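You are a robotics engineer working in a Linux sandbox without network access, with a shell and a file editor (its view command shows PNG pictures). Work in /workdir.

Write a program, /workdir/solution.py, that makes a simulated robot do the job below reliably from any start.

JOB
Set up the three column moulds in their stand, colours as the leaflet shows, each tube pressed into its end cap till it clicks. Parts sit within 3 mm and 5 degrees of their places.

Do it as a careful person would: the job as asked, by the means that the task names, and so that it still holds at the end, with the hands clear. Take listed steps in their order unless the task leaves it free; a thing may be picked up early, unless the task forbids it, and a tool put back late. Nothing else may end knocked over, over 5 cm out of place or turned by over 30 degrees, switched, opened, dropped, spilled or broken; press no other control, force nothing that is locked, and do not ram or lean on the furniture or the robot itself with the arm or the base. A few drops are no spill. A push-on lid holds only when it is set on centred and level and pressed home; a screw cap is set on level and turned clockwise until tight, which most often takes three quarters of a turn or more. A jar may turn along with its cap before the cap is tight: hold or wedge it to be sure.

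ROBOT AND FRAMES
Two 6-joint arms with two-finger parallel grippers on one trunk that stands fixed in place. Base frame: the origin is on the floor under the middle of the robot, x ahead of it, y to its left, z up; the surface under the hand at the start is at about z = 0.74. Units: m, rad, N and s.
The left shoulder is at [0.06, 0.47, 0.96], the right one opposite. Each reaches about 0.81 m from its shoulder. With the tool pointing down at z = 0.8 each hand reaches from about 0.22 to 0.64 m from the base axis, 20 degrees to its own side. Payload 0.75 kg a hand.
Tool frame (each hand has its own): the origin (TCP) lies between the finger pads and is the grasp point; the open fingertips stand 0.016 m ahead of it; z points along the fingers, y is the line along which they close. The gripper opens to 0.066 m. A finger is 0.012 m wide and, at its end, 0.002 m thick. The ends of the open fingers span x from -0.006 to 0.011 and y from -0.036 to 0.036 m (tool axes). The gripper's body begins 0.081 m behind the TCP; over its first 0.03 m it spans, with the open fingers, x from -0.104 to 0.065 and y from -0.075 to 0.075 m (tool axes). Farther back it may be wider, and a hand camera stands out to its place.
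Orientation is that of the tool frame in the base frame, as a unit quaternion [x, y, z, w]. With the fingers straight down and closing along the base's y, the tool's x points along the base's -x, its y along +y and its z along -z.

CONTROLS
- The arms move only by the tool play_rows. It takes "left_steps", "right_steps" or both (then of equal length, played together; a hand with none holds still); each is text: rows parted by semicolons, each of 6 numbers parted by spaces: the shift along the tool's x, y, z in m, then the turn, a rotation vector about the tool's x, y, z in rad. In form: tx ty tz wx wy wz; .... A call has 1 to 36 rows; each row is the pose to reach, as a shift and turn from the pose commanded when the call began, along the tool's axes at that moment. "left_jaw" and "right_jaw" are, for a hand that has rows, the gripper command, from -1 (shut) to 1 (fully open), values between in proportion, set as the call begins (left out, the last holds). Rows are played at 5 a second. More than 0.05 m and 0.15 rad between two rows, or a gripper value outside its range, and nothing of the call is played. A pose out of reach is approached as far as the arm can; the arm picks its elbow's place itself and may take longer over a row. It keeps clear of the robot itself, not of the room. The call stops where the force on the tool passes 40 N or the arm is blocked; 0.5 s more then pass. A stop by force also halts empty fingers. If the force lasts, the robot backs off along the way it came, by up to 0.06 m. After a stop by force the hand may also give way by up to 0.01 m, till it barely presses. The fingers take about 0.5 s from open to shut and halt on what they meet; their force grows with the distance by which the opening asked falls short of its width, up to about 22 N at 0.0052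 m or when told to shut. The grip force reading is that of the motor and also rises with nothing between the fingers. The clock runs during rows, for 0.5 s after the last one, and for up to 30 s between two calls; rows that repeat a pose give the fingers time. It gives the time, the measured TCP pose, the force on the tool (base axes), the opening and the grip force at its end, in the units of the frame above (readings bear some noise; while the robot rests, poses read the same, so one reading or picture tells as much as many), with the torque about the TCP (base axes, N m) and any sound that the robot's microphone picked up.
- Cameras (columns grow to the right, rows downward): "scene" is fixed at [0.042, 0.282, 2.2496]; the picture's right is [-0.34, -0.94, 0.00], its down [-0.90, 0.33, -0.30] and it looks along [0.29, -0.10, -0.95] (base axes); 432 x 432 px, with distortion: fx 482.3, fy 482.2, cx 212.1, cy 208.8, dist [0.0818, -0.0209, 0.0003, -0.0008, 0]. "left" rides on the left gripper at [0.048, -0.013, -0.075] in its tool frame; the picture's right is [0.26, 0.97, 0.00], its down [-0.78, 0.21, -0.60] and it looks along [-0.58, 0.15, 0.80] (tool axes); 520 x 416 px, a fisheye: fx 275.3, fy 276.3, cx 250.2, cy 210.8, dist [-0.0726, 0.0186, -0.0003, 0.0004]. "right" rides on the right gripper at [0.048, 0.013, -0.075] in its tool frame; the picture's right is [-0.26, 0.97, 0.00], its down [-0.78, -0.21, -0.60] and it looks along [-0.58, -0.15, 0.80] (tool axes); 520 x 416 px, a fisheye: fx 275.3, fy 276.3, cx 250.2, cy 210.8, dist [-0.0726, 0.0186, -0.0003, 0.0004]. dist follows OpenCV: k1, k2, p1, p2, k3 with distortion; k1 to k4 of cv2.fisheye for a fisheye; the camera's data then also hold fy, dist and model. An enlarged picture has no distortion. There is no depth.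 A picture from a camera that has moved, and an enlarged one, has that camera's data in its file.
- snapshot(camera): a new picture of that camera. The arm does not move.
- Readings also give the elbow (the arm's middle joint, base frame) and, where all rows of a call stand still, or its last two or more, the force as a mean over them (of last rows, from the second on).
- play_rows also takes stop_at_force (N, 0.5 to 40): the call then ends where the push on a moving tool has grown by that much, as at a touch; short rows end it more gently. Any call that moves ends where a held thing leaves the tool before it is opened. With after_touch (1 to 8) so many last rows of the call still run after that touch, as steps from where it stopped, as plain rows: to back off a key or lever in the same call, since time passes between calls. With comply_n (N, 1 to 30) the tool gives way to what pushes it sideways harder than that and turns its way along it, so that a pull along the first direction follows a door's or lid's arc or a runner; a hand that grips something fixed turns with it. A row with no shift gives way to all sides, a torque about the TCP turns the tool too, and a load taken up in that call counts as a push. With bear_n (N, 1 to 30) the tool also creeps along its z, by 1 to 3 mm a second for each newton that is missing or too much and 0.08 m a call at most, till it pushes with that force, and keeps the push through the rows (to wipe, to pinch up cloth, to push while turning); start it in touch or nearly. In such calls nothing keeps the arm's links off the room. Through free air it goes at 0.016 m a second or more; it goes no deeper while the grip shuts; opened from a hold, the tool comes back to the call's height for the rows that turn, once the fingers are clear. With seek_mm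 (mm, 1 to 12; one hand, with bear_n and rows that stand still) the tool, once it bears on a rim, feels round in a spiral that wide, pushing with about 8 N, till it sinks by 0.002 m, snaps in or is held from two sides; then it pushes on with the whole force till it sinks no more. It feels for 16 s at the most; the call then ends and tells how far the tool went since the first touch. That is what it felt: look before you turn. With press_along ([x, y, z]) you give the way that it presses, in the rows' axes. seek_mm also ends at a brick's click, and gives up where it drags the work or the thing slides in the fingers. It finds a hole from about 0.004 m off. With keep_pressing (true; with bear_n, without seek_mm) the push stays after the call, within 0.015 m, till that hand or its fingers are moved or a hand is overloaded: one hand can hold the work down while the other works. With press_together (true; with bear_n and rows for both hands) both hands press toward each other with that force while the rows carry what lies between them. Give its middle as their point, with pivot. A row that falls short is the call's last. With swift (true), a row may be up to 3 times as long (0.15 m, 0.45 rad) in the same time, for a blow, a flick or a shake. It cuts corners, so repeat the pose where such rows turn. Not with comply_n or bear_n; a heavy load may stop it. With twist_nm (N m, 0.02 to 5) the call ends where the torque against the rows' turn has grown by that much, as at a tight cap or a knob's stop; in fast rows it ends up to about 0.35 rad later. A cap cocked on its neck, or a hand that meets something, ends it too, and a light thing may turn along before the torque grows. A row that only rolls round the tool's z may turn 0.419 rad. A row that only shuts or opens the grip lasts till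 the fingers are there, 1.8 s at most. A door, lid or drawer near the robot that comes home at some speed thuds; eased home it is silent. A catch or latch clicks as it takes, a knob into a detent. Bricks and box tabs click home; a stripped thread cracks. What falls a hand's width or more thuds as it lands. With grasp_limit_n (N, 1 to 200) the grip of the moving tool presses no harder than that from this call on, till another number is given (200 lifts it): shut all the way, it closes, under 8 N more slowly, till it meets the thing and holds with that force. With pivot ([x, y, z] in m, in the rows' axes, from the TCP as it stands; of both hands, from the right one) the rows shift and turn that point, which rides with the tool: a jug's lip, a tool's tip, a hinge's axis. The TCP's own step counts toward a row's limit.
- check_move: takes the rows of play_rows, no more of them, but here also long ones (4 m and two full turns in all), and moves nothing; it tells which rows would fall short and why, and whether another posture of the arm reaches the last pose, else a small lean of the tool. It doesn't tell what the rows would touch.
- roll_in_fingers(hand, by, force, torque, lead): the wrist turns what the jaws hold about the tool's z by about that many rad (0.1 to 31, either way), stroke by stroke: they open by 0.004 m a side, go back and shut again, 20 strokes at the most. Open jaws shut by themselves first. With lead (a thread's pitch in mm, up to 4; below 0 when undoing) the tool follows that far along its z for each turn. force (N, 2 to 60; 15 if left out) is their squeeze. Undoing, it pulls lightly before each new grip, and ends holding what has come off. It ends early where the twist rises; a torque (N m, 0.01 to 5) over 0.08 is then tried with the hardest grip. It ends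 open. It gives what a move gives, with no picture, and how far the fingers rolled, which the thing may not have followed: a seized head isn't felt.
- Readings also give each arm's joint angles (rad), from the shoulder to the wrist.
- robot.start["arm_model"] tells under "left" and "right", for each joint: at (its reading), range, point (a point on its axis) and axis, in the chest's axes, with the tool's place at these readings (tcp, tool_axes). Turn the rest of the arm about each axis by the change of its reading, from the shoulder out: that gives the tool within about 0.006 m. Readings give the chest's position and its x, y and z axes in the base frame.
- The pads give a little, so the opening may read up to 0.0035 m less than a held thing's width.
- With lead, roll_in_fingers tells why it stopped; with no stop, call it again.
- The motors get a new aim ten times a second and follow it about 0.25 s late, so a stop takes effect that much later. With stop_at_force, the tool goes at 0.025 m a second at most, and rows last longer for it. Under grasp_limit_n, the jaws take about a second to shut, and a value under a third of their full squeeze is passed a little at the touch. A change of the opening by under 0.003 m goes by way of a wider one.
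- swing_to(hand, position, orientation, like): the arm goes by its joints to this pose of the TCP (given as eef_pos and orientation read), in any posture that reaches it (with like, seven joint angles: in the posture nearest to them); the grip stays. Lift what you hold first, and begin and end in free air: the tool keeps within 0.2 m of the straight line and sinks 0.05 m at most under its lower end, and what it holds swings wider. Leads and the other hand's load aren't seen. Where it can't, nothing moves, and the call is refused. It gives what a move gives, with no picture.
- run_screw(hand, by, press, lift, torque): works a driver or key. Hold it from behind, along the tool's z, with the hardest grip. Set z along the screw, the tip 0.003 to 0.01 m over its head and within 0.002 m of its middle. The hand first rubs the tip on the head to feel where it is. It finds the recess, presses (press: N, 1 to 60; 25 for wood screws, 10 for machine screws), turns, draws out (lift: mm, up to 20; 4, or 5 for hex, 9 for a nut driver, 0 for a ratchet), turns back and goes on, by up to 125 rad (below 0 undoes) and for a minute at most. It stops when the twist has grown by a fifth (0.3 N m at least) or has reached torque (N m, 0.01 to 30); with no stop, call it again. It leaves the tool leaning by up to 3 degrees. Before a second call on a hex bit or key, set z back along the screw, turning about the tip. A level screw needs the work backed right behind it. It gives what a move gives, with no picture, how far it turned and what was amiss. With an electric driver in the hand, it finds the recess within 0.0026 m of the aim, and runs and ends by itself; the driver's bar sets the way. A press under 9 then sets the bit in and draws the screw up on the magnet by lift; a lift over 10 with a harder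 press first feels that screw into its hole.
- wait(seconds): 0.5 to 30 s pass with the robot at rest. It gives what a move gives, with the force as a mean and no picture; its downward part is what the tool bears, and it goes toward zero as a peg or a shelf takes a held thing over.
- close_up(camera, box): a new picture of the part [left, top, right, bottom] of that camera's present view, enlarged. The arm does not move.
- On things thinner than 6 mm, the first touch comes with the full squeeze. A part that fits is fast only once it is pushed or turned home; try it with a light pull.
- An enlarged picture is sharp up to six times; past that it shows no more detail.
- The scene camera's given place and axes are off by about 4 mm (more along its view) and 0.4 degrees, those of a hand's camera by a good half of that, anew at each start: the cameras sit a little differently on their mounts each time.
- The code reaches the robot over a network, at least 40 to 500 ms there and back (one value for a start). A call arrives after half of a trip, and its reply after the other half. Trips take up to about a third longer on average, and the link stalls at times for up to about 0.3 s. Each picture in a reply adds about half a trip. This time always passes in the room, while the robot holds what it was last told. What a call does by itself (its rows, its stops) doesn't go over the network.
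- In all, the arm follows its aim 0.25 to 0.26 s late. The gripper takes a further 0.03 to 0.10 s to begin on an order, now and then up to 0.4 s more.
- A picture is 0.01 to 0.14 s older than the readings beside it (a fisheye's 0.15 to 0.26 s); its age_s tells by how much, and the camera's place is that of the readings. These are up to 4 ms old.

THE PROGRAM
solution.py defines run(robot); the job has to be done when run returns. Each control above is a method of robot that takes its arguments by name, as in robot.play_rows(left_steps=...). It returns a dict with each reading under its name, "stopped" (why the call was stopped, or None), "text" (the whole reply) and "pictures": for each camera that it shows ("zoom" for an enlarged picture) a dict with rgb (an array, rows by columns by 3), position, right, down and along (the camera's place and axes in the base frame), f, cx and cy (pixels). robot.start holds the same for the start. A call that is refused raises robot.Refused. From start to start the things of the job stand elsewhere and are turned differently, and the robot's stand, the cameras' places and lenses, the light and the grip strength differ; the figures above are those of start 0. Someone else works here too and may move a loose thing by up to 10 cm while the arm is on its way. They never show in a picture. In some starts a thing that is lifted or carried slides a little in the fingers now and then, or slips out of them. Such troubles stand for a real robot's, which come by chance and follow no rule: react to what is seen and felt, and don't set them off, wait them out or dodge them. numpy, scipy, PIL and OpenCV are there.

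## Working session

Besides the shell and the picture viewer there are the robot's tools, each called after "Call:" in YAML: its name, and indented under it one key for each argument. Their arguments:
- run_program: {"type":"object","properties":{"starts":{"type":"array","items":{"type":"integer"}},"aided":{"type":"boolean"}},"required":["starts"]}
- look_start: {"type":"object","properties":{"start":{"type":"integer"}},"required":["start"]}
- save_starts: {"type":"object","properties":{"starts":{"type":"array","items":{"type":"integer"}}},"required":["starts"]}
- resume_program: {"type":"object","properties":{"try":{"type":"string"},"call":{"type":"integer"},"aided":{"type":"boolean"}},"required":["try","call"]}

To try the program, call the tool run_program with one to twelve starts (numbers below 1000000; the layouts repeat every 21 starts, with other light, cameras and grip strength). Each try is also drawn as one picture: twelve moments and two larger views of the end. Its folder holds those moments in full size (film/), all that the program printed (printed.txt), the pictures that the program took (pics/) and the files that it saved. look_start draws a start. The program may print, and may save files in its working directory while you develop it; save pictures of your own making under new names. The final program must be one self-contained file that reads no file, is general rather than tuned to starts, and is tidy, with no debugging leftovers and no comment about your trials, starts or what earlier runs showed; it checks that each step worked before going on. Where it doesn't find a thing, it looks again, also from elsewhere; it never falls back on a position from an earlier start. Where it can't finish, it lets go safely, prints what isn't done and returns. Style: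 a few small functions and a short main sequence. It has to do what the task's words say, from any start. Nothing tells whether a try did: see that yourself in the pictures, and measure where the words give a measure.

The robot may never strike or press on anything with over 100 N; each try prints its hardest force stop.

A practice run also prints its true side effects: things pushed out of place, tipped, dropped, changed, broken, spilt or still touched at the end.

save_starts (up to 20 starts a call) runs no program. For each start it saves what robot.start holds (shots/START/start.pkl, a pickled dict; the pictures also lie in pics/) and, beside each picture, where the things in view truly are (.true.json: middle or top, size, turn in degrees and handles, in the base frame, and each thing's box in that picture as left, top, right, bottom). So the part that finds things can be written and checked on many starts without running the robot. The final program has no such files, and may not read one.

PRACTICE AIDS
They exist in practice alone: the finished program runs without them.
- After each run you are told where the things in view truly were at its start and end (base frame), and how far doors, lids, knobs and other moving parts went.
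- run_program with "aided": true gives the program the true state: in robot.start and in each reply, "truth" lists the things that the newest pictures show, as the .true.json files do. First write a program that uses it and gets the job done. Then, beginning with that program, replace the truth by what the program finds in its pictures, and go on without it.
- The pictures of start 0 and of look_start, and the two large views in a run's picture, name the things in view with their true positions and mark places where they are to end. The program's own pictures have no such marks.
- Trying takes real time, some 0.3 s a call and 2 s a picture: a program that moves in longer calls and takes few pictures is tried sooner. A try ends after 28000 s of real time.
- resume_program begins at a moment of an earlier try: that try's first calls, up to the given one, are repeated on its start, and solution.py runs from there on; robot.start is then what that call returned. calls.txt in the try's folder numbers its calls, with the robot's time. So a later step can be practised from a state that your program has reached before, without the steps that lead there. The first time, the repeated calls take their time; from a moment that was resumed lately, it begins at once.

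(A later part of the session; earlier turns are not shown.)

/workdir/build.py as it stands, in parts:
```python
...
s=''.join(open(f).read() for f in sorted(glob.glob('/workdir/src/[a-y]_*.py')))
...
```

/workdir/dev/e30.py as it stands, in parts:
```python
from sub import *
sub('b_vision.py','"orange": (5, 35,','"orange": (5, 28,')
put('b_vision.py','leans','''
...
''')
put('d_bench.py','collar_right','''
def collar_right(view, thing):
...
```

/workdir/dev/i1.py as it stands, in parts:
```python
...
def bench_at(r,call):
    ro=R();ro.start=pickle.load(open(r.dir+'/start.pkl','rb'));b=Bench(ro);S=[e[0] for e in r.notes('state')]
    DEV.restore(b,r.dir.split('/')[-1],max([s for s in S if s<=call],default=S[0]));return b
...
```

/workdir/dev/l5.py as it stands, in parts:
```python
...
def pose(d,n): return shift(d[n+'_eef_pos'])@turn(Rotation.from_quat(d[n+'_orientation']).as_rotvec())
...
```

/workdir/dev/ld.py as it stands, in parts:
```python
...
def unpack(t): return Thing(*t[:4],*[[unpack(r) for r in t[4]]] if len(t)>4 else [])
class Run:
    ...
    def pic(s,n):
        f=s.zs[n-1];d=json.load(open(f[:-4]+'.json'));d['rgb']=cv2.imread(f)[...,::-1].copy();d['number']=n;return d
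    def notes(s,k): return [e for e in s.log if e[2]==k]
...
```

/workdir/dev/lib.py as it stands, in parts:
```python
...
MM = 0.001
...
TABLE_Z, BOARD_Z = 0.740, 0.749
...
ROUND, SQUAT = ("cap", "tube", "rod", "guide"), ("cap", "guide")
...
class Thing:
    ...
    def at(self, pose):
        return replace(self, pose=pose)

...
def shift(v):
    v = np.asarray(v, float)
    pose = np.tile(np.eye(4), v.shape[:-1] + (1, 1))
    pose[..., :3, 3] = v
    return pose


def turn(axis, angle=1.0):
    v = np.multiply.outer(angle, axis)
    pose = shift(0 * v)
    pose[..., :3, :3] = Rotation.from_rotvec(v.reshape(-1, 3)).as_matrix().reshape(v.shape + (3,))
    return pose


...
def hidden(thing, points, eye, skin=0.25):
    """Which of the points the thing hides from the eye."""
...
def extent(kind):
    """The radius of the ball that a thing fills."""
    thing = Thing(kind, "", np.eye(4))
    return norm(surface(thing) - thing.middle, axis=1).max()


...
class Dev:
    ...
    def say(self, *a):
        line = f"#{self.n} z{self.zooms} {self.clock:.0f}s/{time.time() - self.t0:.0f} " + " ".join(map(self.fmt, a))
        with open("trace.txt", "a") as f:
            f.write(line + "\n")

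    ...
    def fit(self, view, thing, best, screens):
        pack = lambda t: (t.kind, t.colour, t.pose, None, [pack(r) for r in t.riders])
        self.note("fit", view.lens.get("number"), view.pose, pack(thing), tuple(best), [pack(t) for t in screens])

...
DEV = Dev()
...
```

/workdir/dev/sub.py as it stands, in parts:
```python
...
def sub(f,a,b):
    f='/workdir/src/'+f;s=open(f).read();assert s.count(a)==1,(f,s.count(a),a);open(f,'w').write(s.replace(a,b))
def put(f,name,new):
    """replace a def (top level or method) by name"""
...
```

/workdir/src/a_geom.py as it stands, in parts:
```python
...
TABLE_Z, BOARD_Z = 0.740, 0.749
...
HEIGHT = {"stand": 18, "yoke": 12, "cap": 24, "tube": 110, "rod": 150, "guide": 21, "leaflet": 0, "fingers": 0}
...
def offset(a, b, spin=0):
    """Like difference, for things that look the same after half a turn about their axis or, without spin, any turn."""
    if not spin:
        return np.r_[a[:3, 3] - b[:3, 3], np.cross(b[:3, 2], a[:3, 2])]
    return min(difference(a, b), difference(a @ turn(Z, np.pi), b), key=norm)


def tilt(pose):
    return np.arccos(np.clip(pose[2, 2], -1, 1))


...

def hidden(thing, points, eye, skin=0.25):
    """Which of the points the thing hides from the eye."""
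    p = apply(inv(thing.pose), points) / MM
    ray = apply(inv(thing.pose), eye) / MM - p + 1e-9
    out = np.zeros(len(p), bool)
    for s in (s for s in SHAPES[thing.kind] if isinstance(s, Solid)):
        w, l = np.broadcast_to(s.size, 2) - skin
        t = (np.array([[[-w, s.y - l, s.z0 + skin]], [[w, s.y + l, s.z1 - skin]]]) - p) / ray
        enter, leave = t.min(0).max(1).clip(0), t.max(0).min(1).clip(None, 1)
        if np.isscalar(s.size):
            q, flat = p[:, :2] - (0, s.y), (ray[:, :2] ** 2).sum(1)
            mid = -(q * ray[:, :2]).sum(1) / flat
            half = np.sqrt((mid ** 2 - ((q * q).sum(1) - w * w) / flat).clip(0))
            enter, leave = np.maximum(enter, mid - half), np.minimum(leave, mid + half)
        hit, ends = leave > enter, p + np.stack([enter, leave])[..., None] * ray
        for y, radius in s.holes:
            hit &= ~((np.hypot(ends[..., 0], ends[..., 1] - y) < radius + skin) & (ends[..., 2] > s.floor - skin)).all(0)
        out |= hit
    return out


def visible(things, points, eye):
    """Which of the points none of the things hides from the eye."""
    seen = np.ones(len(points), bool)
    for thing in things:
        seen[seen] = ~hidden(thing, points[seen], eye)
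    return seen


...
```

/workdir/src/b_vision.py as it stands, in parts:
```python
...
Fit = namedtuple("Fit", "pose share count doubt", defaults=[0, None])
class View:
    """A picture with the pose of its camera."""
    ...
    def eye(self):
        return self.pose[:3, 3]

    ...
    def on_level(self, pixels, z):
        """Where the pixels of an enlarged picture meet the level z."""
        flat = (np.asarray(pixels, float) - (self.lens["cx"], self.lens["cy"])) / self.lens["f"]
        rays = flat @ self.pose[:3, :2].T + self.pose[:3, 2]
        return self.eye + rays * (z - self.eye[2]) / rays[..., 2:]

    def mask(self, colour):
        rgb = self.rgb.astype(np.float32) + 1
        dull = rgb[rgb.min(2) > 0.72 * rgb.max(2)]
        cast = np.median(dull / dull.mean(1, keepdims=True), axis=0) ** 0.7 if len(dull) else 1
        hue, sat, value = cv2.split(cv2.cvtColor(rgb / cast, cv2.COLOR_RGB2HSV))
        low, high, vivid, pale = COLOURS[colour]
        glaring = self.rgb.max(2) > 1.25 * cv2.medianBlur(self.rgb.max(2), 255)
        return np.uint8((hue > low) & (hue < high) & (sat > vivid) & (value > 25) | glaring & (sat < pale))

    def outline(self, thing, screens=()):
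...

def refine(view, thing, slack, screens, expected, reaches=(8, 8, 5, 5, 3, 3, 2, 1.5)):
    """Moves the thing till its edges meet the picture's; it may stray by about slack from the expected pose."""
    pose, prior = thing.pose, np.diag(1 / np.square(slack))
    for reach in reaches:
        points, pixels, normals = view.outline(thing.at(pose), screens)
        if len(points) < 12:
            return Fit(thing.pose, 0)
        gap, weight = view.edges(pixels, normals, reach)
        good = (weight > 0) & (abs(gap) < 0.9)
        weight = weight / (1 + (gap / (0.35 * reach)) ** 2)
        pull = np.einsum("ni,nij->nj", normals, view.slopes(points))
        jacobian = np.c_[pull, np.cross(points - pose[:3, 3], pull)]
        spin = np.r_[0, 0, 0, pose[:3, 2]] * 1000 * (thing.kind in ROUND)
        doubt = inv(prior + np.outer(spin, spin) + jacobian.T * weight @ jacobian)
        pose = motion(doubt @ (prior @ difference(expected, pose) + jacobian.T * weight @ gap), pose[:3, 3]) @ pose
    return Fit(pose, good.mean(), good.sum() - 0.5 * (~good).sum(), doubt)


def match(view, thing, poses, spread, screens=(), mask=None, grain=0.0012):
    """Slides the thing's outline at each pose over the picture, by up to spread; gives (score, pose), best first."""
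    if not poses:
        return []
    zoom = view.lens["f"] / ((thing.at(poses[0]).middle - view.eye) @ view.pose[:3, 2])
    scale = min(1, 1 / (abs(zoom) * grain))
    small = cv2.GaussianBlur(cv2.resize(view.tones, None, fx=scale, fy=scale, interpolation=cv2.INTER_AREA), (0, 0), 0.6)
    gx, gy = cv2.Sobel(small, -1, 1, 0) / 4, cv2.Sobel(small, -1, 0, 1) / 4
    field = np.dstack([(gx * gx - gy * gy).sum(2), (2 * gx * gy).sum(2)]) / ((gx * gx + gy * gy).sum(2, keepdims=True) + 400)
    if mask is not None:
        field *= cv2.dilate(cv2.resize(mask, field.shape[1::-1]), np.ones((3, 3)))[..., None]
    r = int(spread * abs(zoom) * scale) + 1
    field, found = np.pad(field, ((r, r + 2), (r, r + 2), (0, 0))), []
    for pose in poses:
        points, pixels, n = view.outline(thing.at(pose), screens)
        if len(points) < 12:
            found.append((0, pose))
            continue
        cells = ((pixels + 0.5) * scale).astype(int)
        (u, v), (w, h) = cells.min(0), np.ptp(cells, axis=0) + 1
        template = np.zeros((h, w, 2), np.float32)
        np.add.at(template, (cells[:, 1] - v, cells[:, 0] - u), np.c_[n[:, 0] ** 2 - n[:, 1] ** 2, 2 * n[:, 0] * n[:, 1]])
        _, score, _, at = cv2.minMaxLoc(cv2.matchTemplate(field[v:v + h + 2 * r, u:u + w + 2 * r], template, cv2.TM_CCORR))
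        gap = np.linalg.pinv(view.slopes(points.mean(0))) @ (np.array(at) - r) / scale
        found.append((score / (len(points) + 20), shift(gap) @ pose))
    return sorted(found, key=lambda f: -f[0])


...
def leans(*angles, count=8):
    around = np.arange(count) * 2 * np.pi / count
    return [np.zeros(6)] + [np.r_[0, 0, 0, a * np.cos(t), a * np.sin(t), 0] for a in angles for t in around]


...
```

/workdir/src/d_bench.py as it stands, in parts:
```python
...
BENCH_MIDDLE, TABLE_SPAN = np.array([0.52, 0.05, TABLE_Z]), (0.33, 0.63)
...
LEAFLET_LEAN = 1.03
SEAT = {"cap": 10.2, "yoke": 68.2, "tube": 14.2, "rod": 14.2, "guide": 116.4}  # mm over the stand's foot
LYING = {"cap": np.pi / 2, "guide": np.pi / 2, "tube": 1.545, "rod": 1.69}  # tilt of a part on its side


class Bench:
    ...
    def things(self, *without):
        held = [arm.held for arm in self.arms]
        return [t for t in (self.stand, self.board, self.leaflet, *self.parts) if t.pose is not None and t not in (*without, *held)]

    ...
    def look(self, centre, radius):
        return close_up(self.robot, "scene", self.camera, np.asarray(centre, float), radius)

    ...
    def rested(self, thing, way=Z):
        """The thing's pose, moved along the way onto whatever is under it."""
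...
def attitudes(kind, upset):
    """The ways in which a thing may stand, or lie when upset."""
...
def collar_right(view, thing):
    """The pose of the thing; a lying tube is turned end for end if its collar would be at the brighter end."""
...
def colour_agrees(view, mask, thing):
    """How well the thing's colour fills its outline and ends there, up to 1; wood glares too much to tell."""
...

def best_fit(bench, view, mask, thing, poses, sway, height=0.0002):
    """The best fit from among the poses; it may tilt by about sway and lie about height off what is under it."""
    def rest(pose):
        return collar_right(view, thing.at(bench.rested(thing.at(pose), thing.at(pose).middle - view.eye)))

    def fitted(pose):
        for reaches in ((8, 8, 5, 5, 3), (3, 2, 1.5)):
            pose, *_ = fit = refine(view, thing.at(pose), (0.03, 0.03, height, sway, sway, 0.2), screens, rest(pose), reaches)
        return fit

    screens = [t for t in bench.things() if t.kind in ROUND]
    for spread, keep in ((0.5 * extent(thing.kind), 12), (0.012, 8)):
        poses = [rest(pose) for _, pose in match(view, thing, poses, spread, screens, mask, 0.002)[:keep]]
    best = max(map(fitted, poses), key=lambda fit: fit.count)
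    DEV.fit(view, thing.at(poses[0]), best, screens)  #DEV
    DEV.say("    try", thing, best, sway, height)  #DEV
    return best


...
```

View /tmp/m.png

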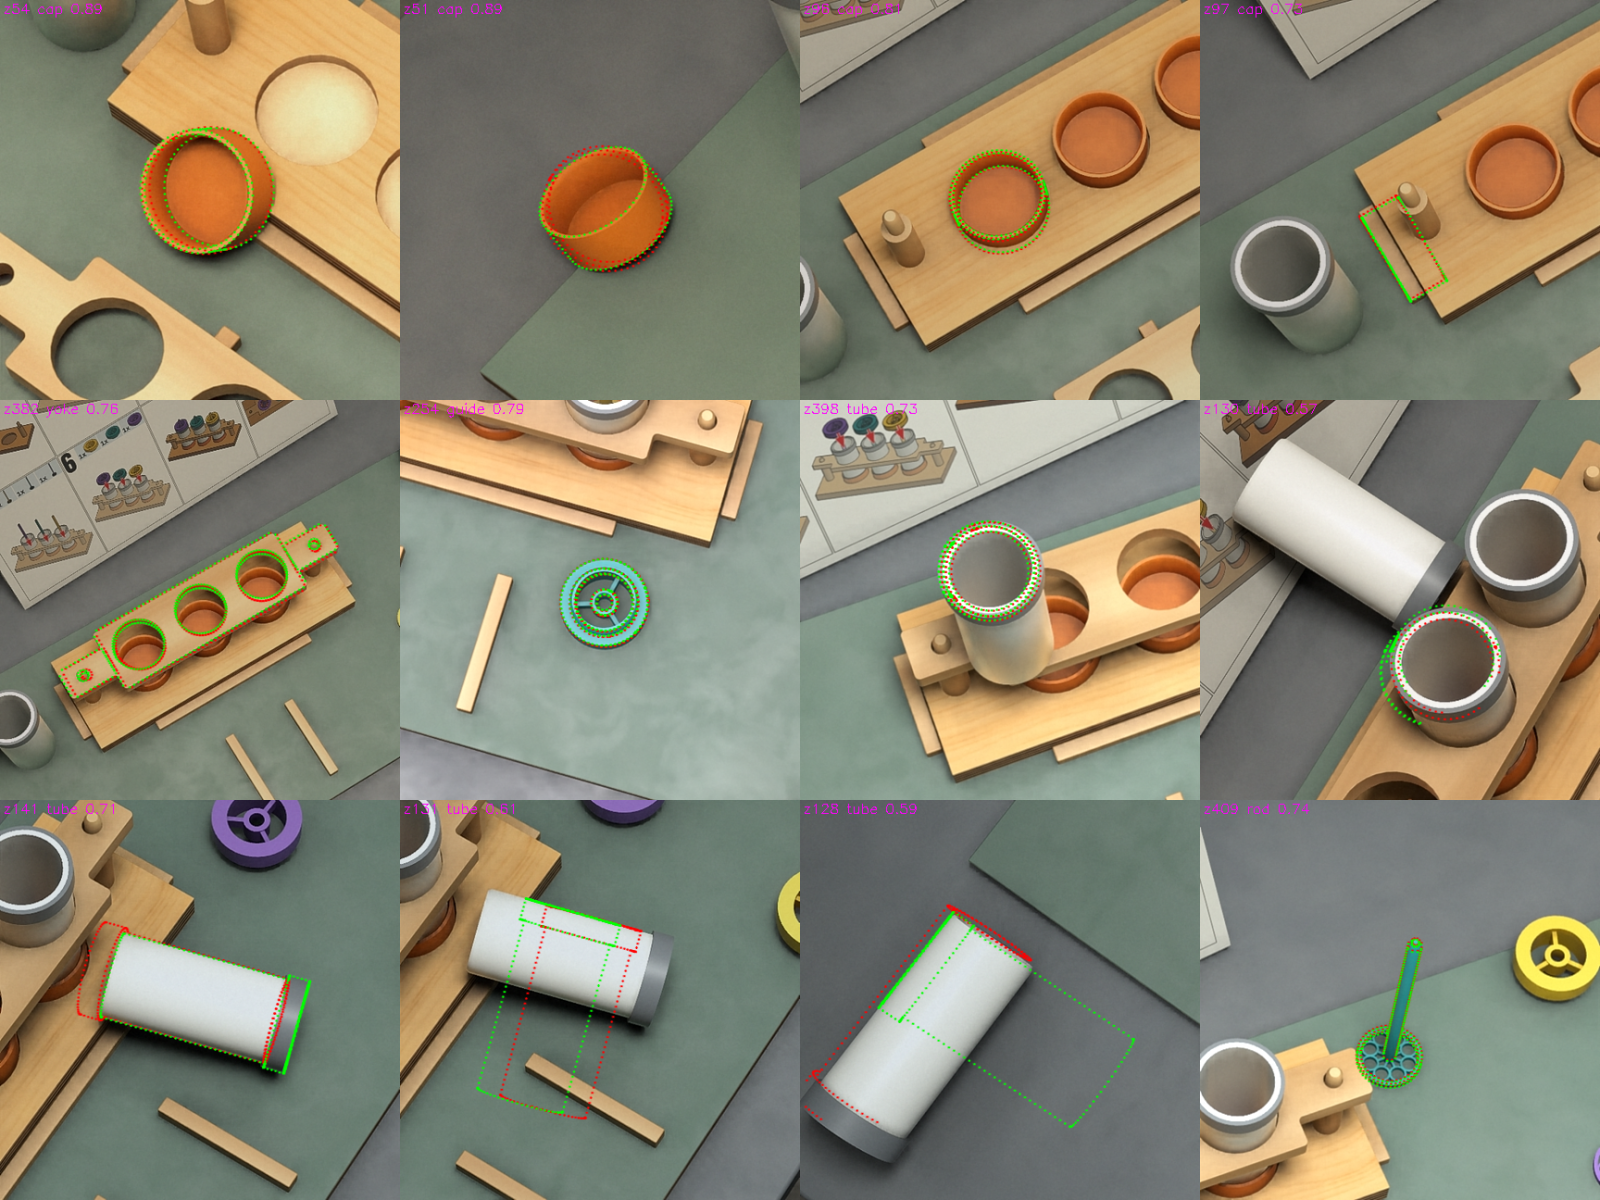

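```bash
cd /workdir/dev && export OMP_NUM_THREADS=1 && cat > e31.py <<'E'
from sub import *
sub('b_vision.py','''def refine(view''','''def votes(view, points, pixels, normals):
    """How much each edge point counts: those that fall on one spot of the picture share a vote."""
    a, b = cKDTree(pixels).query_pairs(1.5 * MM * view.lens["f"] / norm(points[0] - view.eye), output_type="ndarray").T
    same = abs(((pixels[a] - pixels[b]) * normals[a]).sum(1)) < 1.5
    return 1 / (1 + np.bincount(np.r_[a[same], b[same]], minlength=len(pixels)))


def refine(view''')
sub('b_vision.py','''    return Fit(pose, good.mean(), good.sum() - 0.5 * (~good).sum(), doubt)''','''    vote = votes(view, points, pixels, normals)
    return Fit(pose, vote @ good / vote.sum(), vote @ (1.5 * good - 0.5), doubt)''')
sub('b_vision.py','''        template = np.zeros((h, w, 2), np.float32)
        np.add.at(template, (cells[:, 1] - v, cells[:, 0] - u), np.c_[n[:, 0] ** 2 - n[:, 1] ** 2, 2 * n[:, 0] * n[:, 1]])''','''        template, vote, (nx, ny) = np.zeros((h, w, 2), np.float32), votes(view, points, pixels, normals), normals.T
        np.add.at(template, (cells[:, 1] - v, cells[:, 0] - u), np.c_[vote * (nx * nx - ny * ny), vote * 2 * nx * ny])''')
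sub('b_vision.py','points, pixels, n = view','points, pixels, normals = view')
sub('b_vision.py','score / (len(points) + 20)','score / (vote.sum() + 20)')
put('d_bench.py','best_fit','''
def best_fit(bench, view, mask, thing, spot, attitudes, sway, lift=0.0):
    """The best fit near the spot in one of the attitudes, give or take sway, and about lift over what is under it."""
    def rest(pose):
        way = thing.at(pose).middle - view.eye
        return collar_right(view, thing.at(shift(way / way[2] * lift) @ bench.rested(thing.at(pose), way)))

    def fitted(pose):
        for reaches in ((8, 8, 5, 5, 3), (3, 2, 1.5)):
            pose, *_ = fit = refine(view, thing.at(pose), (0.03, 0.03, 0.0002 + lift, sway, sway, 0.2), screens, rest(pose), reaches)
        return fit

    screens, poses = [t for t in bench.things() if t.kind in ROUND], [shift(spot - thing.at(a).middle) @ a for a in attitudes]
    for spread, keep in ((0.7 * extent(thing.kind), 12), (0.012, 8)):
        poses = [rest(pose) for _, pose in match(view, thing, poses, spread, screens, mask, 0.002)[:keep]]
    best = max(map(fitted, poses), key=lambda fit: fit.count)
    DEV.fit(view, thing.at(poses[0]), best, screens)  #DEV
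    DEV.say("    try", thing, best, sway, lift)  #DEV
    return best
''')
put('d_bench.py','inspect','''
def odd_ways(kind, pose):
    """Yields attitudes, their sway and a lift for a part that is overturned, sits on another or leans on something."""
    if kind in ROUND:
        yield [turn(Y, np.pi)], 0.002
    for lift in (0.03, 0.06, 0.09, 0.12):
        yield [turn(Z, np.arctan2(-pose[0, 1], pose[1, 1]))], 0.002, lift
    for angles in np.arange(1, 16).reshape(5, 3) * np.pi / 16 if kind in ROUND else [(0.14, 0.27)]:
        yield [turn(v[3:]) @ (np.eye(4) if kind in ROUND else pose) for v in leans(*angles, count=32)[1:]], 0.2, 0.005


def inspect(bench, look, thing, spot, upset):
    """Fits the thing in a close view of the spot, in an odd way if that fits much better; it counts as far as the colour agrees."""
    view = look(spot, 0.03 + 1.2 * extent(thing.kind))
    mask = view.mask(thing.colour)
    best = best_fit(bench, view, mask, thing, spot, attitudes(thing.kind, upset), 0.03 if upset or thing.kind not in SEAT else 0.002)
    if thing.kind in SEAT and best.share < 0.85 and colour_agrees(view, mask, thing.at(best.pose)) > 0.3:
        for way in odd_ways(thing.kind, best.pose):
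            other = best_fit(bench, view, mask, thing, spot, *way)
            best = other if other.count > 1.2 * best.count + 10 else best
    DEV.say("inspect", thing, best, "colour %.2f" % colour_agrees(view, mask, thing.at(best.pose)))  #DEV
    return best._replace(share=best.share * colour_agrees(view, mask, thing.at(best.pose)))
''')
E
python3 e31.py; cd ..; python3 build.py dev; cd dev
python3 i1.py 021_start136:54 021_start136:51 021_start134:96:u 021_start134:97:u 021_start134:382:u 021_start142:254 021_start126:398 021_start131:130 021_start130:141:u 021_start130:131 021_start130:128 021_start126:409 | sed 's/    try [a-z]* [a-z]* fit.([-0-9.]* [-0-9.]* / /; s/\] 0.*/|/' | tr -d '\n' | sed 's/inspect/\ninspect/g; s/[0-9]s /s\n/g'
```

```text
1408 lines
 767.0 t0.0) s0.27 n-17| 791.0 t180.0) s0.38 n6| 809.0 t0.0) s0.29 n-13| 818.9 t0.0) s0.30 n-9| 851.2 t0.0) s0.34 n1| 888.2 t0.0) s0.33 n-2| 770.1 t34.6) s0.84 n134| 763.8 t38.2) s0.66 n86| 793.6 t106.0) s0.39 n10| 785.3 t141.4) s0.82 n68| 786.3 t146.3) s0.95 n87|
inspect orange cap fit[(532.5 147.3 770.1 t34.6) s0.84 n134] colour 1.00=> 021_start136:54 [525.7 147.3 780. ] true(536 154 774 t34) 3.s
749.0 t0.0) s0.19 n-40| 773.0 t180.0) s0.25 n-13| 799.4 t0.1) s0.28 n-15| 855.1 t0.1) s0.25 n-22| 882.3 t0.1) s0.25 n-22| 893.5 t0.1) s0.30 n-10| 752.0 t19.6) s0.84 n139| 771.5 t35.2) s0.42 n17| 770.6 t91.8) s0.74 n65| 788.0 t125.8) s0.41 n10| 774.7 t158.8) s0.89 n89|
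inspect orange cap fit[(471.3 488.2 752.0 t19.6) s0.84 n139] colour 1.00=> 021_start136:51 [471.2 492.2 763.3] true(481 498 761 t20) 3.s
767.5 t1.1) s0.82 n129| 791.0 t180.0) s0.74 n56| 759.1 t0.0) s0.81 n127| 801.0 t0.1) s0.52 n49| 824.2 t0.1) s0.47 n35| 828.6 t0.1) s0.49 n41| 794.9 t18.7) s0.73 n83| 780.8 t42.7) s0.61 n72| 801.1 t108.4) s0.34 n2| 795.3 t130.5) s0.50 n24| 796.0 t159.9) s0.83 n46|
inspect orange cap fit[(552.7 88.5 767.5 t1.1) s0.82 n129] colour 1.00=> 021_start134:96:u [552.9  88.5 779.5] true(551 92 771 t0) 4.s
795.4 t89.3) s0.54 n19| 791.0 t180.0) s0.17 n-22| 761.3 t0.0) s0.13 n-55| 762.1 t0.0) s0.14 n-50| 804.2 t0.0) s0.13 n-52| 918.4 t0.0) s0.14 n-51| 787.4 t22.4) s0.20 n-28| 794.6 t56.1) s0.28 n-14| 801.5 t90.2) s0.53 n18| 806.6 t113.2) s0.29 n-5| 802.0 t167.0) s0.27 n-8|
inspect orange cap fit[(544.9 156.5 795.4 t89.3) s0.54 n19] colour 0.72=> 021_start134:97:u [544.9 168.5 795.6] true(551 92 771 t0) 4.s
782.8 t10.5) s0.65 n202| 818.0 t0.1) s0.79 n302| 818.0 t0.1) s0.80 n302| 818.1 t0.1) s0.80 n302| 818.1 t0.1) s0.79 n302| 805.9 t7.8) s0.74 n261|
inspect wooden yoke fit[(556.3 15.0 818.0 t0.1) s0.79 n302] colour 1.00=> 021_start134:382:u [556.3  15.  824. ] true(552 19 823 t0) 3.s
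749.0 t0.1) s0.71 n103| 770.0 t179.9) s0.90 n208| 745.6 t0.1) s0.70 n99| 745.3 t0.1) s0.70 n99| 797.0 t0.1) s0.37 n9| 836.5 t0.0) s0.42 n23| 744.2 t16.4) s0.66 n68| 761.5 t37.4) s0.53 n53| 774.3 t76.0) s0.25 n-22| 777.5 t137.8) s0.50 n62| 769.9 t178.0) s0.89 n204|
inspect teal guide fit[(443.1 -23.8 770.0 t179.9) s0.90 n208] colour 1.00=> 021_start142:254 [443.1 -23.8 759.5] true(441 -31 759 t180) 5.s
767.1 t0.3) s0.52 n64| 877.2 t179.6) s0.38 n13| 830.0 t0.2) s0.99 n226| 830.0 t0.2) s0.99 n226| 830.0 t0.2) s0.99 n226| 861.0 t0.4) s0.46 n44| 775.7 t8.7) s0.58 n82| 783.8 t41.0) s0.44 n35| 816.4 t101.1) s0.24 n-32| 862.2 t140.7) s0.36 n7| 892.8 t156.8) s0.52 n40|
inspect white tube fit[(533.7 224.1 830.0 t0.2) s0.99 n226] colour 1.00=> 021_start126:398 [533.5 224.2 885. ] true(538 218 884 t0) 6.s
767.0 t0.2) s0.96 n182|
inspect white tube fit[(554.1 -23.4 767.0 t0.2) s0.96 n182] colour 1.00=> 021_start131:130 [554.3 -23.5 822. ] true(553 -29 818 t0) 0.s
791.9 t95.5) s0.87 n109|
inspect white tube fit[(491.6 -53.5 791.9 t95.5) s0.87 n109] colour 1.00=> 021_start130:141:u [439.3 -69.7 786.7] true(451 -74 784 t99) 1.s
749.0 t0.1) s0.16 n-61| 859.0 t179.9) s0.13 n-58| 755.3 t0.1) s0.13 n-72| 767.9 t0.0) s0.13 n-69| 778.8 t0.1) s0.08 n-87| 802.3 t0.0) s0.11 n-79| 755.7 t7.9) s0.18 n-55| 766.7 t58.1) s0.40 n25| 793.9 t99.9) s0.93 n122| 792.9 t71.8) s0.47 n32| 847.0 t143.9) s0.36 n9|
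inspect white tube fit[(492.7 -52.4 793.9 t99.9) s0.93 n122] colour 1.00=> 021_start130:131 [441.6 -70.2 784.5] true(451 -74 784 t99) 5.s
740.0 t0.0) s0.19 n-49| 850.0 t180.0) s0.13 n-56| 741.3 t0.0) s0.19 n-49| 750.1 t0.0) s0.16 n-59| 768.8 t0.0) s0.16 n-62| 814.0 t0.0) s0.13 n-70| 747.6 t33.1) s0.31 n-7| 755.4 t67.8) s0.45 n37| 766.2 t89.6) s0.91 n137| 758.1 t67.8) s0.48 n49| 837.9 t146.7) s0.43 n27|
inspect white tube fit[(580.1 469.4 766.2 t89.6) s0.91 n137] colour 1.00=> 021_start130:128 [580.4 524.4 766.6] true(586 523 766 t89) 5.s
749.0 t0.1) s0.77 n122| 899.0 t179.9) s0.25 n-21| 748.2 t0.1) s0.78 n127| 748.1 t0.1) s0.78 n126| 748.2 t0.1) s0.78 n127| 749.2 t0.1) s0.77 n124| 753.1 t7.0) s0.61 n89| 772.8 t65.7) s0.37 n8| 774.7 t100.1) s0.38 n16| 810.3 t114.1) s0.50 n55| 863.0 t136.4) s0.31 n-5|
inspect teal rod fit[(582.7 -67.9 749.0 t0.1) s0.77 n122] colour 1.00=> 021_start126:409 [582.8 -67.9 824. ] true(586 -74 824 t0) 4.7s
```

View /tmp/m.png

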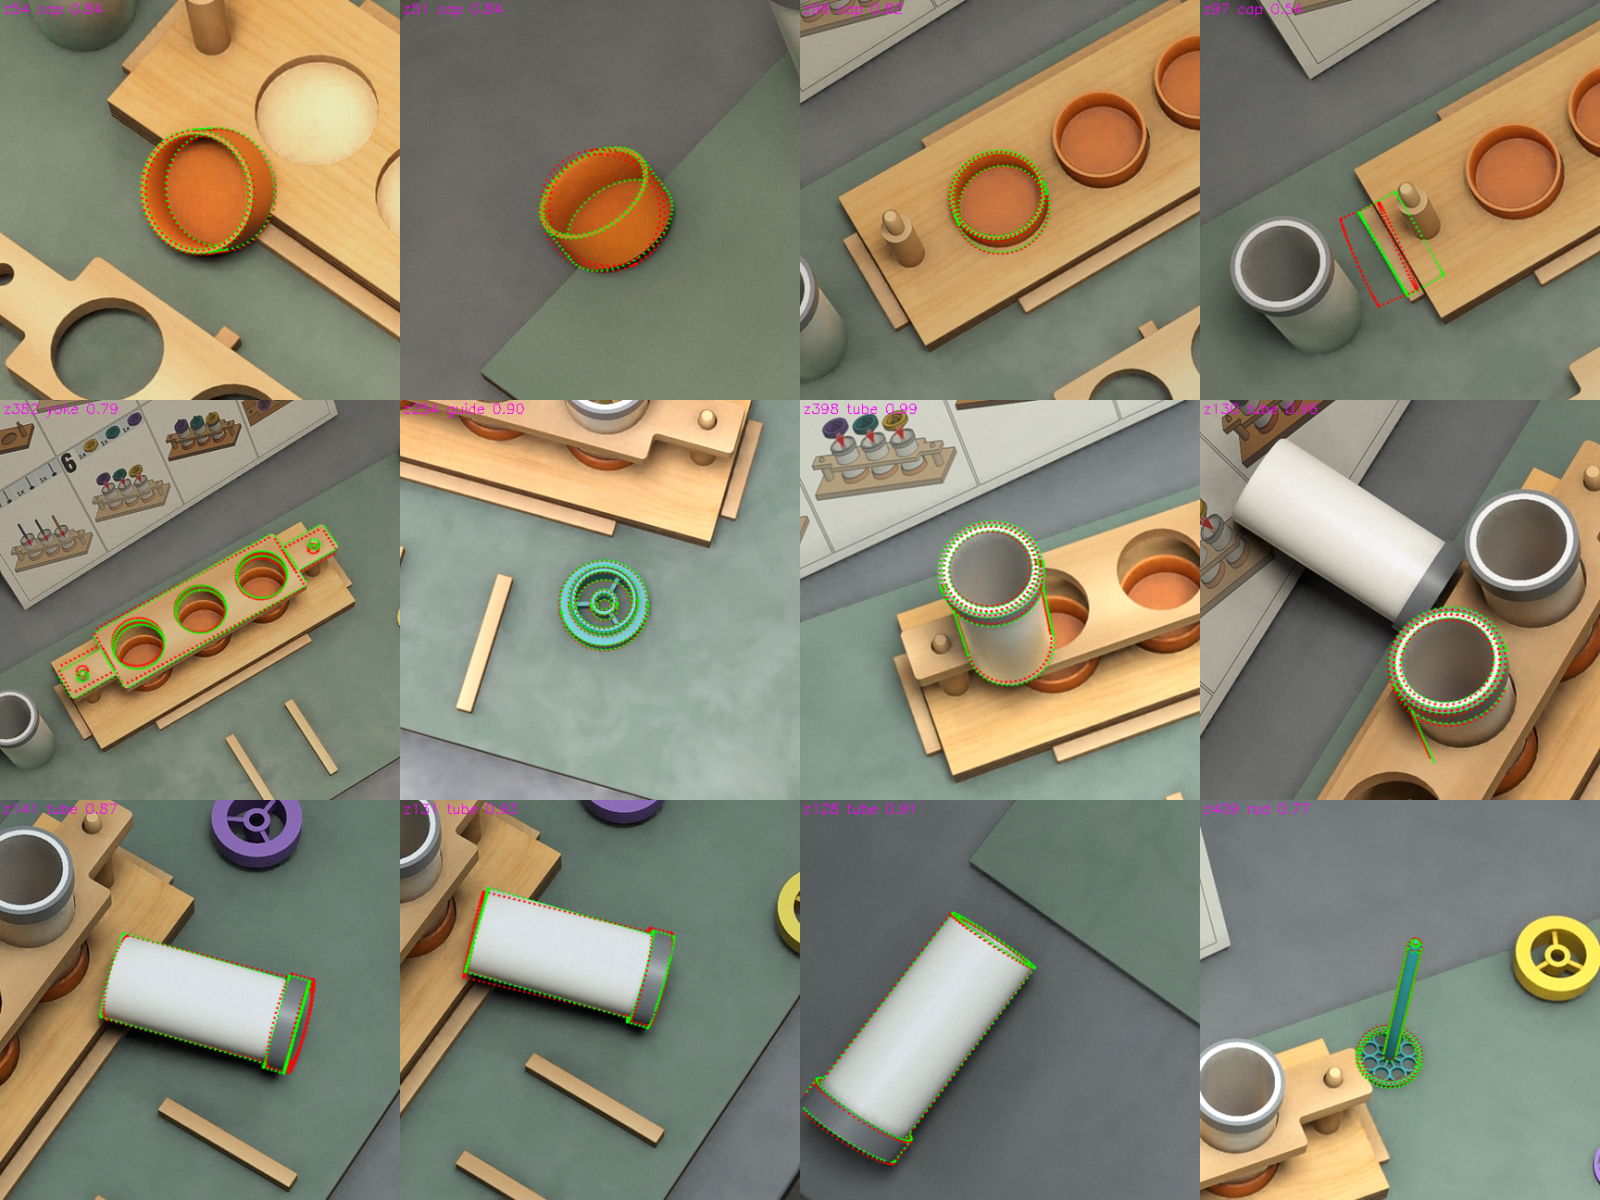

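```bash
cd /workdir/dev && export OMP_NUM_THREADS=1 && cat > e32.py <<'E'
from sub import *
put('d_bench.py','odd_ways','')
put('d_bench.py','attitudes','''
def stances(kind):
    """The ways in which a thing may stand, lie, sit on another or lean, the likeliest first."""
    if kind == "leaflet":
        return [Stance(turn(Z, np.arange(-0.5, 0.51, 0.03)) @ turn(Y, -LEAFLET_LEAN), 0.03)]
    if kind in ROUND:
        level = usual = [np.eye(4)]
        upset = [Stance([turn(Y, np.pi)]), Stance(turn(Z, np.arange(48) * np.pi / 24) @ turn(Y, LYING[kind]), 0.03)]
        leaning = [[turn(v[3:]) for v in leans(*angles, count=32)[1:]] for angles in np.arange(1, 16).reshape(5, 3) * np.pi / 16]
    else:
        level, usual = turn(Z, np.arange(-1.56, 1.6, 0.03)), turn(Z, np.arange(-0.21, 0.22, 0.03))
        upset, leaning = [Stance(level)], [[turn(v[3:]) @ pose for v in leans(0.2)[1:] for pose in level[::2]]]
    odd = [Stance(level, lift=lift) for lift in (0.03, 0.06, 0.09, 0.12)] + [Stance(attitudes, 0.2, 0.005) for attitudes in leaning]
    return [Stance(usual), *upset, *odd * (kind in SEAT)]


def unexplained(bench, view, colour):
    """Where a view shows the colour outside the known things that have it."""
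    mask = view.mask(colour)
    pixels = np.argwhere(mask)[:, ::-1]
    for known in (t for t in bench.things() if t.colour == colour and t is not bench.stand or t is bench.leaflet):
        covered = hidden(known, view.on_level(pixels, TABLE_Z), view.eye, -3)
        mask[tuple(pixels[covered].T[::-1])], pixels = 0, pixels[~covered]
    return mask
''')
E
grep -n "attitudes\|upset" ../src/*.py | cut -c1-170; cat /tmp/w/trace.txt 2>/dev/null | wc -l
```

```text
../src/d_bench.py:64:def attitudes(kind, upset):
../src/d_bench.py:65:    """The ways in which a thing may stand, or lie when upset."""
../src/d_bench.py:69:        return turn(Z, np.arange(-1.56, 1.6, 0.03) if upset else np.arange(-0.21, 0.22, 0.03))
../src/d_bench.py:70:    return [np.eye(4), turn(Y, np.pi), *turn(Z, np.arange(48) * np.pi / 24) @ turn(Y, LYING[kind])] if upset else [np.eye(4)]
../src/d_bench.py:73:def candidates(bench, view, thing, upset):
../src/d_bench.py:77:    for known in bench.things(bench.board, *[bench.stand] * upset):
../src/d_bench.py:80:    level = BOARD_Z + (0.015 if upset else HEIGHT[thing.kind] * MM / 2)
../src/d_bench.py:84:    scored = [(0, shift((*cell, level) - thing.at(a).middle) @ a) for cell in cells for a in attitudes(thing.kind, upset)]
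../src/d_bench.py:110:def best_fit(bench, view, mask, thing, spot, attitudes, sway, lift=0.0):
../src/d_bench.py:111:    """The best fit near the spot in one of the attitudes, give or take sway, and about lift over what is under it."""
../src/d_bench.py:121:    screens, poses = [t for t in bench.things() if t.kind in ROUND], [shift(spot - thing.at(a).middle) @ a for a in attitudes]
../src/d_bench.py:131:    """Yields attitudes, their sway and a lift for a part that is overturned, sits on another or leans on something."""
../src/d_bench.py:140:def inspect(bench, look, thing, spot, upset):
../src/d_bench.py:144:    best = best_fit(bench, view, mask, thing, spot, attitudes(thing.kind, upset), 0.03 if upset or thing.kind not in SEAT else 0.002)
../src/d_bench.py:153:def search(bench, look, thing, views, upset):
../src/d_bench.py:155:    scored = [s for view in views for s in candidates(bench, view, thing, upset)]
../src/d_bench.py:161:            best = max(best, inspect(bench, look, thing, spot, upset), key=lambda fit: fit.share)
../src/d_bench.py:191:        for upset in (False, True):
../src/d_bench.py:195:                    search(bench, look, thing, views, upset)
../src/f_job.py:222:    bench.setbacks, patience, upset = 0, 16, False
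../src/f_job.py:229:        patience -= 1 if at_hand or upset else 7
../src/f_job.py:231:            if upset or not at_hand:
../src/f_job.py:235:            upset = False
../src/f_job.py:239:            bench.setbacks, upset = bench.setbacks + 1, True
2071
```

```bash
cd /workdir/dev && export OMP_NUM_THREADS=1 && cat > e32.py <<'E'
from sub import *
put('d_bench.py','odd_ways','')
sub('d_bench.py','''# tilt of a part on its side
''','''# tilt of a part on its side
Stance = namedtuple("Stance", "attitudes sway lift", defaults=(0.002, 0))  # give or take sway, and lift over the ground
''')
put('d_bench.py','attitudes','''
def stances(kind):
    """The ways in which a thing may stand, lie, sit on another or lean, the likeliest first."""
    if kind == "leaflet":
        return [Stance(turn(Z, np.arange(-0.5, 0.51, 0.03)) @ turn(Y, -LEAFLET_LEAN), 0.03)]
    if kind in ROUND:
        level = usual = [np.eye(4)]
        upset = [Stance([turn(Y, np.pi)]), Stance(turn(Z, np.arange(48) * np.pi / 24) @ turn(Y, LYING[kind]), 0.03)]
        leaning = [[turn(v[3:]) for v in leans(*angles, count=32)[1:]] for angles in np.arange(1, 16).reshape(5, 3) * np.pi / 16]
    else:
        level, usual = turn(Z, np.arange(-1.56, 1.6, 0.03)), turn(Z, np.arange(-0.21, 0.22, 0.03))
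        upset, leaning = [Stance(level)], [[turn(v[3:]) @ pose for v in leans(0.2)[1:] for pose in level[::2]]]
    odd = [Stance(level, lift=lift) for lift in (0.03, 0.06, 0.09, 0.12)] + [Stance(attitudes, 0.2, 0.005) for attitudes in leaning]
    return [Stance(level, 0.03)] if kind == "stand" else [Stance(usual), *upset, *odd]
''')
sub('b_vision.py','''    def mask(self, colour):
''','''    def mask(self, colour, known):
        """Where the picture shows the colour outside the known things."""
''')
sub('b_vision.py','''        return np.uint8((hue > low) & (hue < high) & (sat > vivid) & (value > 25) | glaring & (sat < pale))
''','''        mask = (hue > low) & (hue < high) & (sat > vivid) & (value > 25) | glaring & (sat < pale)
        mask[mask] = visible(known, self.on_level(np.argwhere(mask)[:, ::-1], TABLE_Z), self.eye, -3)
        return np.uint8(mask)
''')
sub('a_geom.py','def hidden(thing, points, eye, skin=0.25):\n    """Which of the points the thing hides from the eye."""','def hidden(thing, points, eye, skin):\n    """Which of the points the thing, less its skin, hides from the eye."""')
sub('a_geom.py','def visible(things, points, eye):','def visible(things, points, eye, skin=0.25):')
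sub('a_geom.py','~hidden(thing, points[seen], eye)','~hidden(thing, points[seen], eye, skin)')
put('d_bench.py','candidates','''
def candidates(bench, view, thing, upset):
    """Scored poses at which the thing's outline and colour show in a wide view; once upset, it may lie, also on the stand."""
    ground = [bench.stand, *(t for t in bench.parts if t.slot is not None and t.kind != thing.kind)] * upset
    mask, step = view.mask(thing.colour, bench.things(bench.board, *ground)), 0.08 if thing.kind in ROUND else 0.2
    level = BOARD_Z + (0.015 if upset else HEIGHT[thing.kind] * MM / 2)
    spots = view.on_level(np.argwhere(mask)[:, ::-1], level)
    cells, counts = np.unique(np.round(spots[:, :2] / step) * step, axis=0, return_counts=True)
    middle = BENCH_MIDDLE if bench.stand.pose is None else bench.stand.middle + X * 0.04
    cells = cells[(counts > 25) & (abs(cells - middle[:2]) - step / 2 < TABLE_SPAN).all(1)]
    attitudes = [a for stance in stances(thing.kind)[:None if upset else 1] if not stance.lift for a in stance.attitudes]
    scored = [(0, shift((*cell, level) - thing.at(a).middle) @ a) for cell in cells for a in attitudes]
    for spread, grain in ((0.6 * step, 0.003), (0.015, 0.0015)):
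        scored = match(view, thing, [pose for _, pose in scored], spread, mask=mask, grain=grain)[:30]
        scored = [(score, bench.rested(thing.at(pose), pose[:3, 3] - view.eye)) for score, pose in scored]
    return [(score, pose) for score, pose in scored if (abs(thing.at(pose).middle - middle)[:2] < TABLE_SPAN).all()]
''')
put('d_bench.py','best_fit','''
def fit_stance(bench, view, mask, thing, spot, stance):
    """The best fit of the thing near the spot, in that stance."""
    def rest(pose):
        way = thing.at(pose).middle - view.eye
        return collar_right(view, thing.at(shift(way / way[2] * stance.lift) @ bench.rested(thing.at(pose), way)))

    def fitted(pose):
        for reaches in ((8, 8, 5, 5, 3), (3, 2, 1.5)):
            pose, *_ = fit = refine(view, thing.at(pose), slack, screens, rest(pose), reaches)
        return fit

    slack, screens = (0.03, 0.03, 0.0002 + stance.lift, stance.sway, stance.sway, 0.2), [t for t in bench.things() if t.kind in ROUND]
    poses = [shift(spot - thing.at(a).middle) @ a for a in stance.attitudes]
    for spread, keep in ((0.7 * extent(thing.kind), 12), (0.012, 8)):
        poses = [rest(pose) for _, pose in match(view, thing, poses, spread, screens, mask, 0.002)[:keep]]
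    best = max(map(fitted, poses), key=lambda fit: fit.count)
    return best
''')
put('d_bench.py','inspect','''
def inspect(bench, look, thing, spot):
    """Fits the thing in a close view of the spot; a less likely stance has to fit much better. The colour has to agree."""
    view = look(spot, 0.03 + 1.2 * extent(thing.kind))
    mask, best = view.mask(thing.colour, [t for t in bench.things() if t.kind == thing.kind]), Fit(None, 0)
    for stance in stances(thing.kind):
        fit = fit_stance(bench, view, mask, thing, spot, stance)
        DEV.say("    try", thing, fit, stance[1:])  #DEV
        if fit.count > 1.2 * best.count + 10:
            agreement = colour_agrees(view, mask, thing.at(fit.pose))
            best = max(best, Fit(fit.pose, fit.share * agreement, fit.count * agreement), key=lambda fit: fit.count)
        if best.share > 0.85:
            break
    best.pose is None or DEV.fit(view, thing.at(best.pose), best, [])  #DEV
    DEV.say("inspect", thing, best)  #DEV
    return best
''')
put('d_bench.py','search','''
def search(bench, look, thing, views, upset):
    """Gives the thing a pose if the wide views show it."""
    scored = [s for view in views for s in candidates(bench, view, thing, upset)]
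    best, taken, tried = Fit(None, 0.55), [t.middle for t in bench.things() if t.kind in ROUND], []
    for _, pose in sorted(scored, key=lambda s: -s[0]):
        spot = thing.at(pose).middle
        if best.share < 0.7 and len(tried) < 6 and all(norm(spot - other) > 0.03 for other in tried + taken):
            tried.append(spot)
            fit = inspect(bench, look, thing, spot)
            if fit.share > 0.45 and norm(thing.at(fit.pose).middle - spot) > 0.02:
                fit = inspect(bench, look, thing, thing.at(fit.pose).middle)
            best = max(best, fit, key=lambda fit: fit.share)
    thing.pose = best.pose
''')
sub('d_bench.py','''    best = max(map(fitted, poses), key=lambda fit: fit.count)
    return best''','''    return max(map(fitted, poses), key=lambda fit: fit.count)''')
E
python3 e32.py; cd ..; python3 build.py dev; cd dev
cat > i2.py <<'E'
"""regression of inspect on recorded close views; prints one line per view"""
from i1 import *
DEV.say=lambda *a:None
for name in sys.argv[1:]:
    r=Run(name);done=[];L=[l.split() for l in open(r.dir+'/trace.txt') if ' inspect ' in l]
    for l in L:
        n=int(l[1][1:]);e=[e for e in r.notes('fit') if e[3]==n][-1];t=unpack(e[5])
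        if any(k==t.kind and norm(m-t.middle)<.02 and norm(c-e[4][:3,3])<.05 for k,m,c in done) or len(done)>45: continue
        done.append((t.kind,t.middle,e[4][:3,3]));b=bench_at(r,e[0]);old=Fit(*e[6])
        for p in (b.stand,b.leaflet,*b.parts):
            if p.slot is None and p.pose is not None and str(p)==str(t) and norm(p.middle-t.middle)<.06: p.pose=None
        v=View(r.pic(n),e[4]);t0=time.time();f=inspect(b,lambda *a:v,t.at(None),t.middle)
        T=[x for c in r.notes('call') if abs(c[0]-e[0])<12 for x in c[5].get('truth',[]) if x['name'].endswith(t.kind)]
        if f.pose is None or not T: d=dt=-1
        else: x=min(T,key=lambda x:norm(x['centre']-t.at(f.pose).middle));d=norm(x['centre']-t.at(f.pose).middle)*1000;dt=abs(x['tilt']-np.degrees(tilt(f.pose)))
        print(name,n,t.kind,'scene' if v.size[0]==432 else 'hand','old %.2f new %.2f n %d dist %d dtilt %d tilt %d change %.1f sec %.1f'%(old.share*float(l[-1]),f.share,f.count,d,dt,-1 if f.pose is None else np.degrees(tilt(f.pose)),-1 if f.pose is None else norm(offset(f.pose,old.pose)[:3])*1000,time.time()-t0),flush=True)
E
(python3 i2.py $(cd ../runs; ls -d 021* 018*) > /tmp/i2a.txt 2>&1 &) ; timeout 570 python3 i2.py $(cd ../runs; ls -d 019* 020*) > /tmp/i2b.txt 2>&1; wc -l /tmp/i2?.txt; tail -3 /tmp/i2?.txt
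```

```text
1410 lines
  145 /tmp/i2a.txt
  184 /tmp/i2b.txt
  329 totaltail: option used in invalid context -- 3
```

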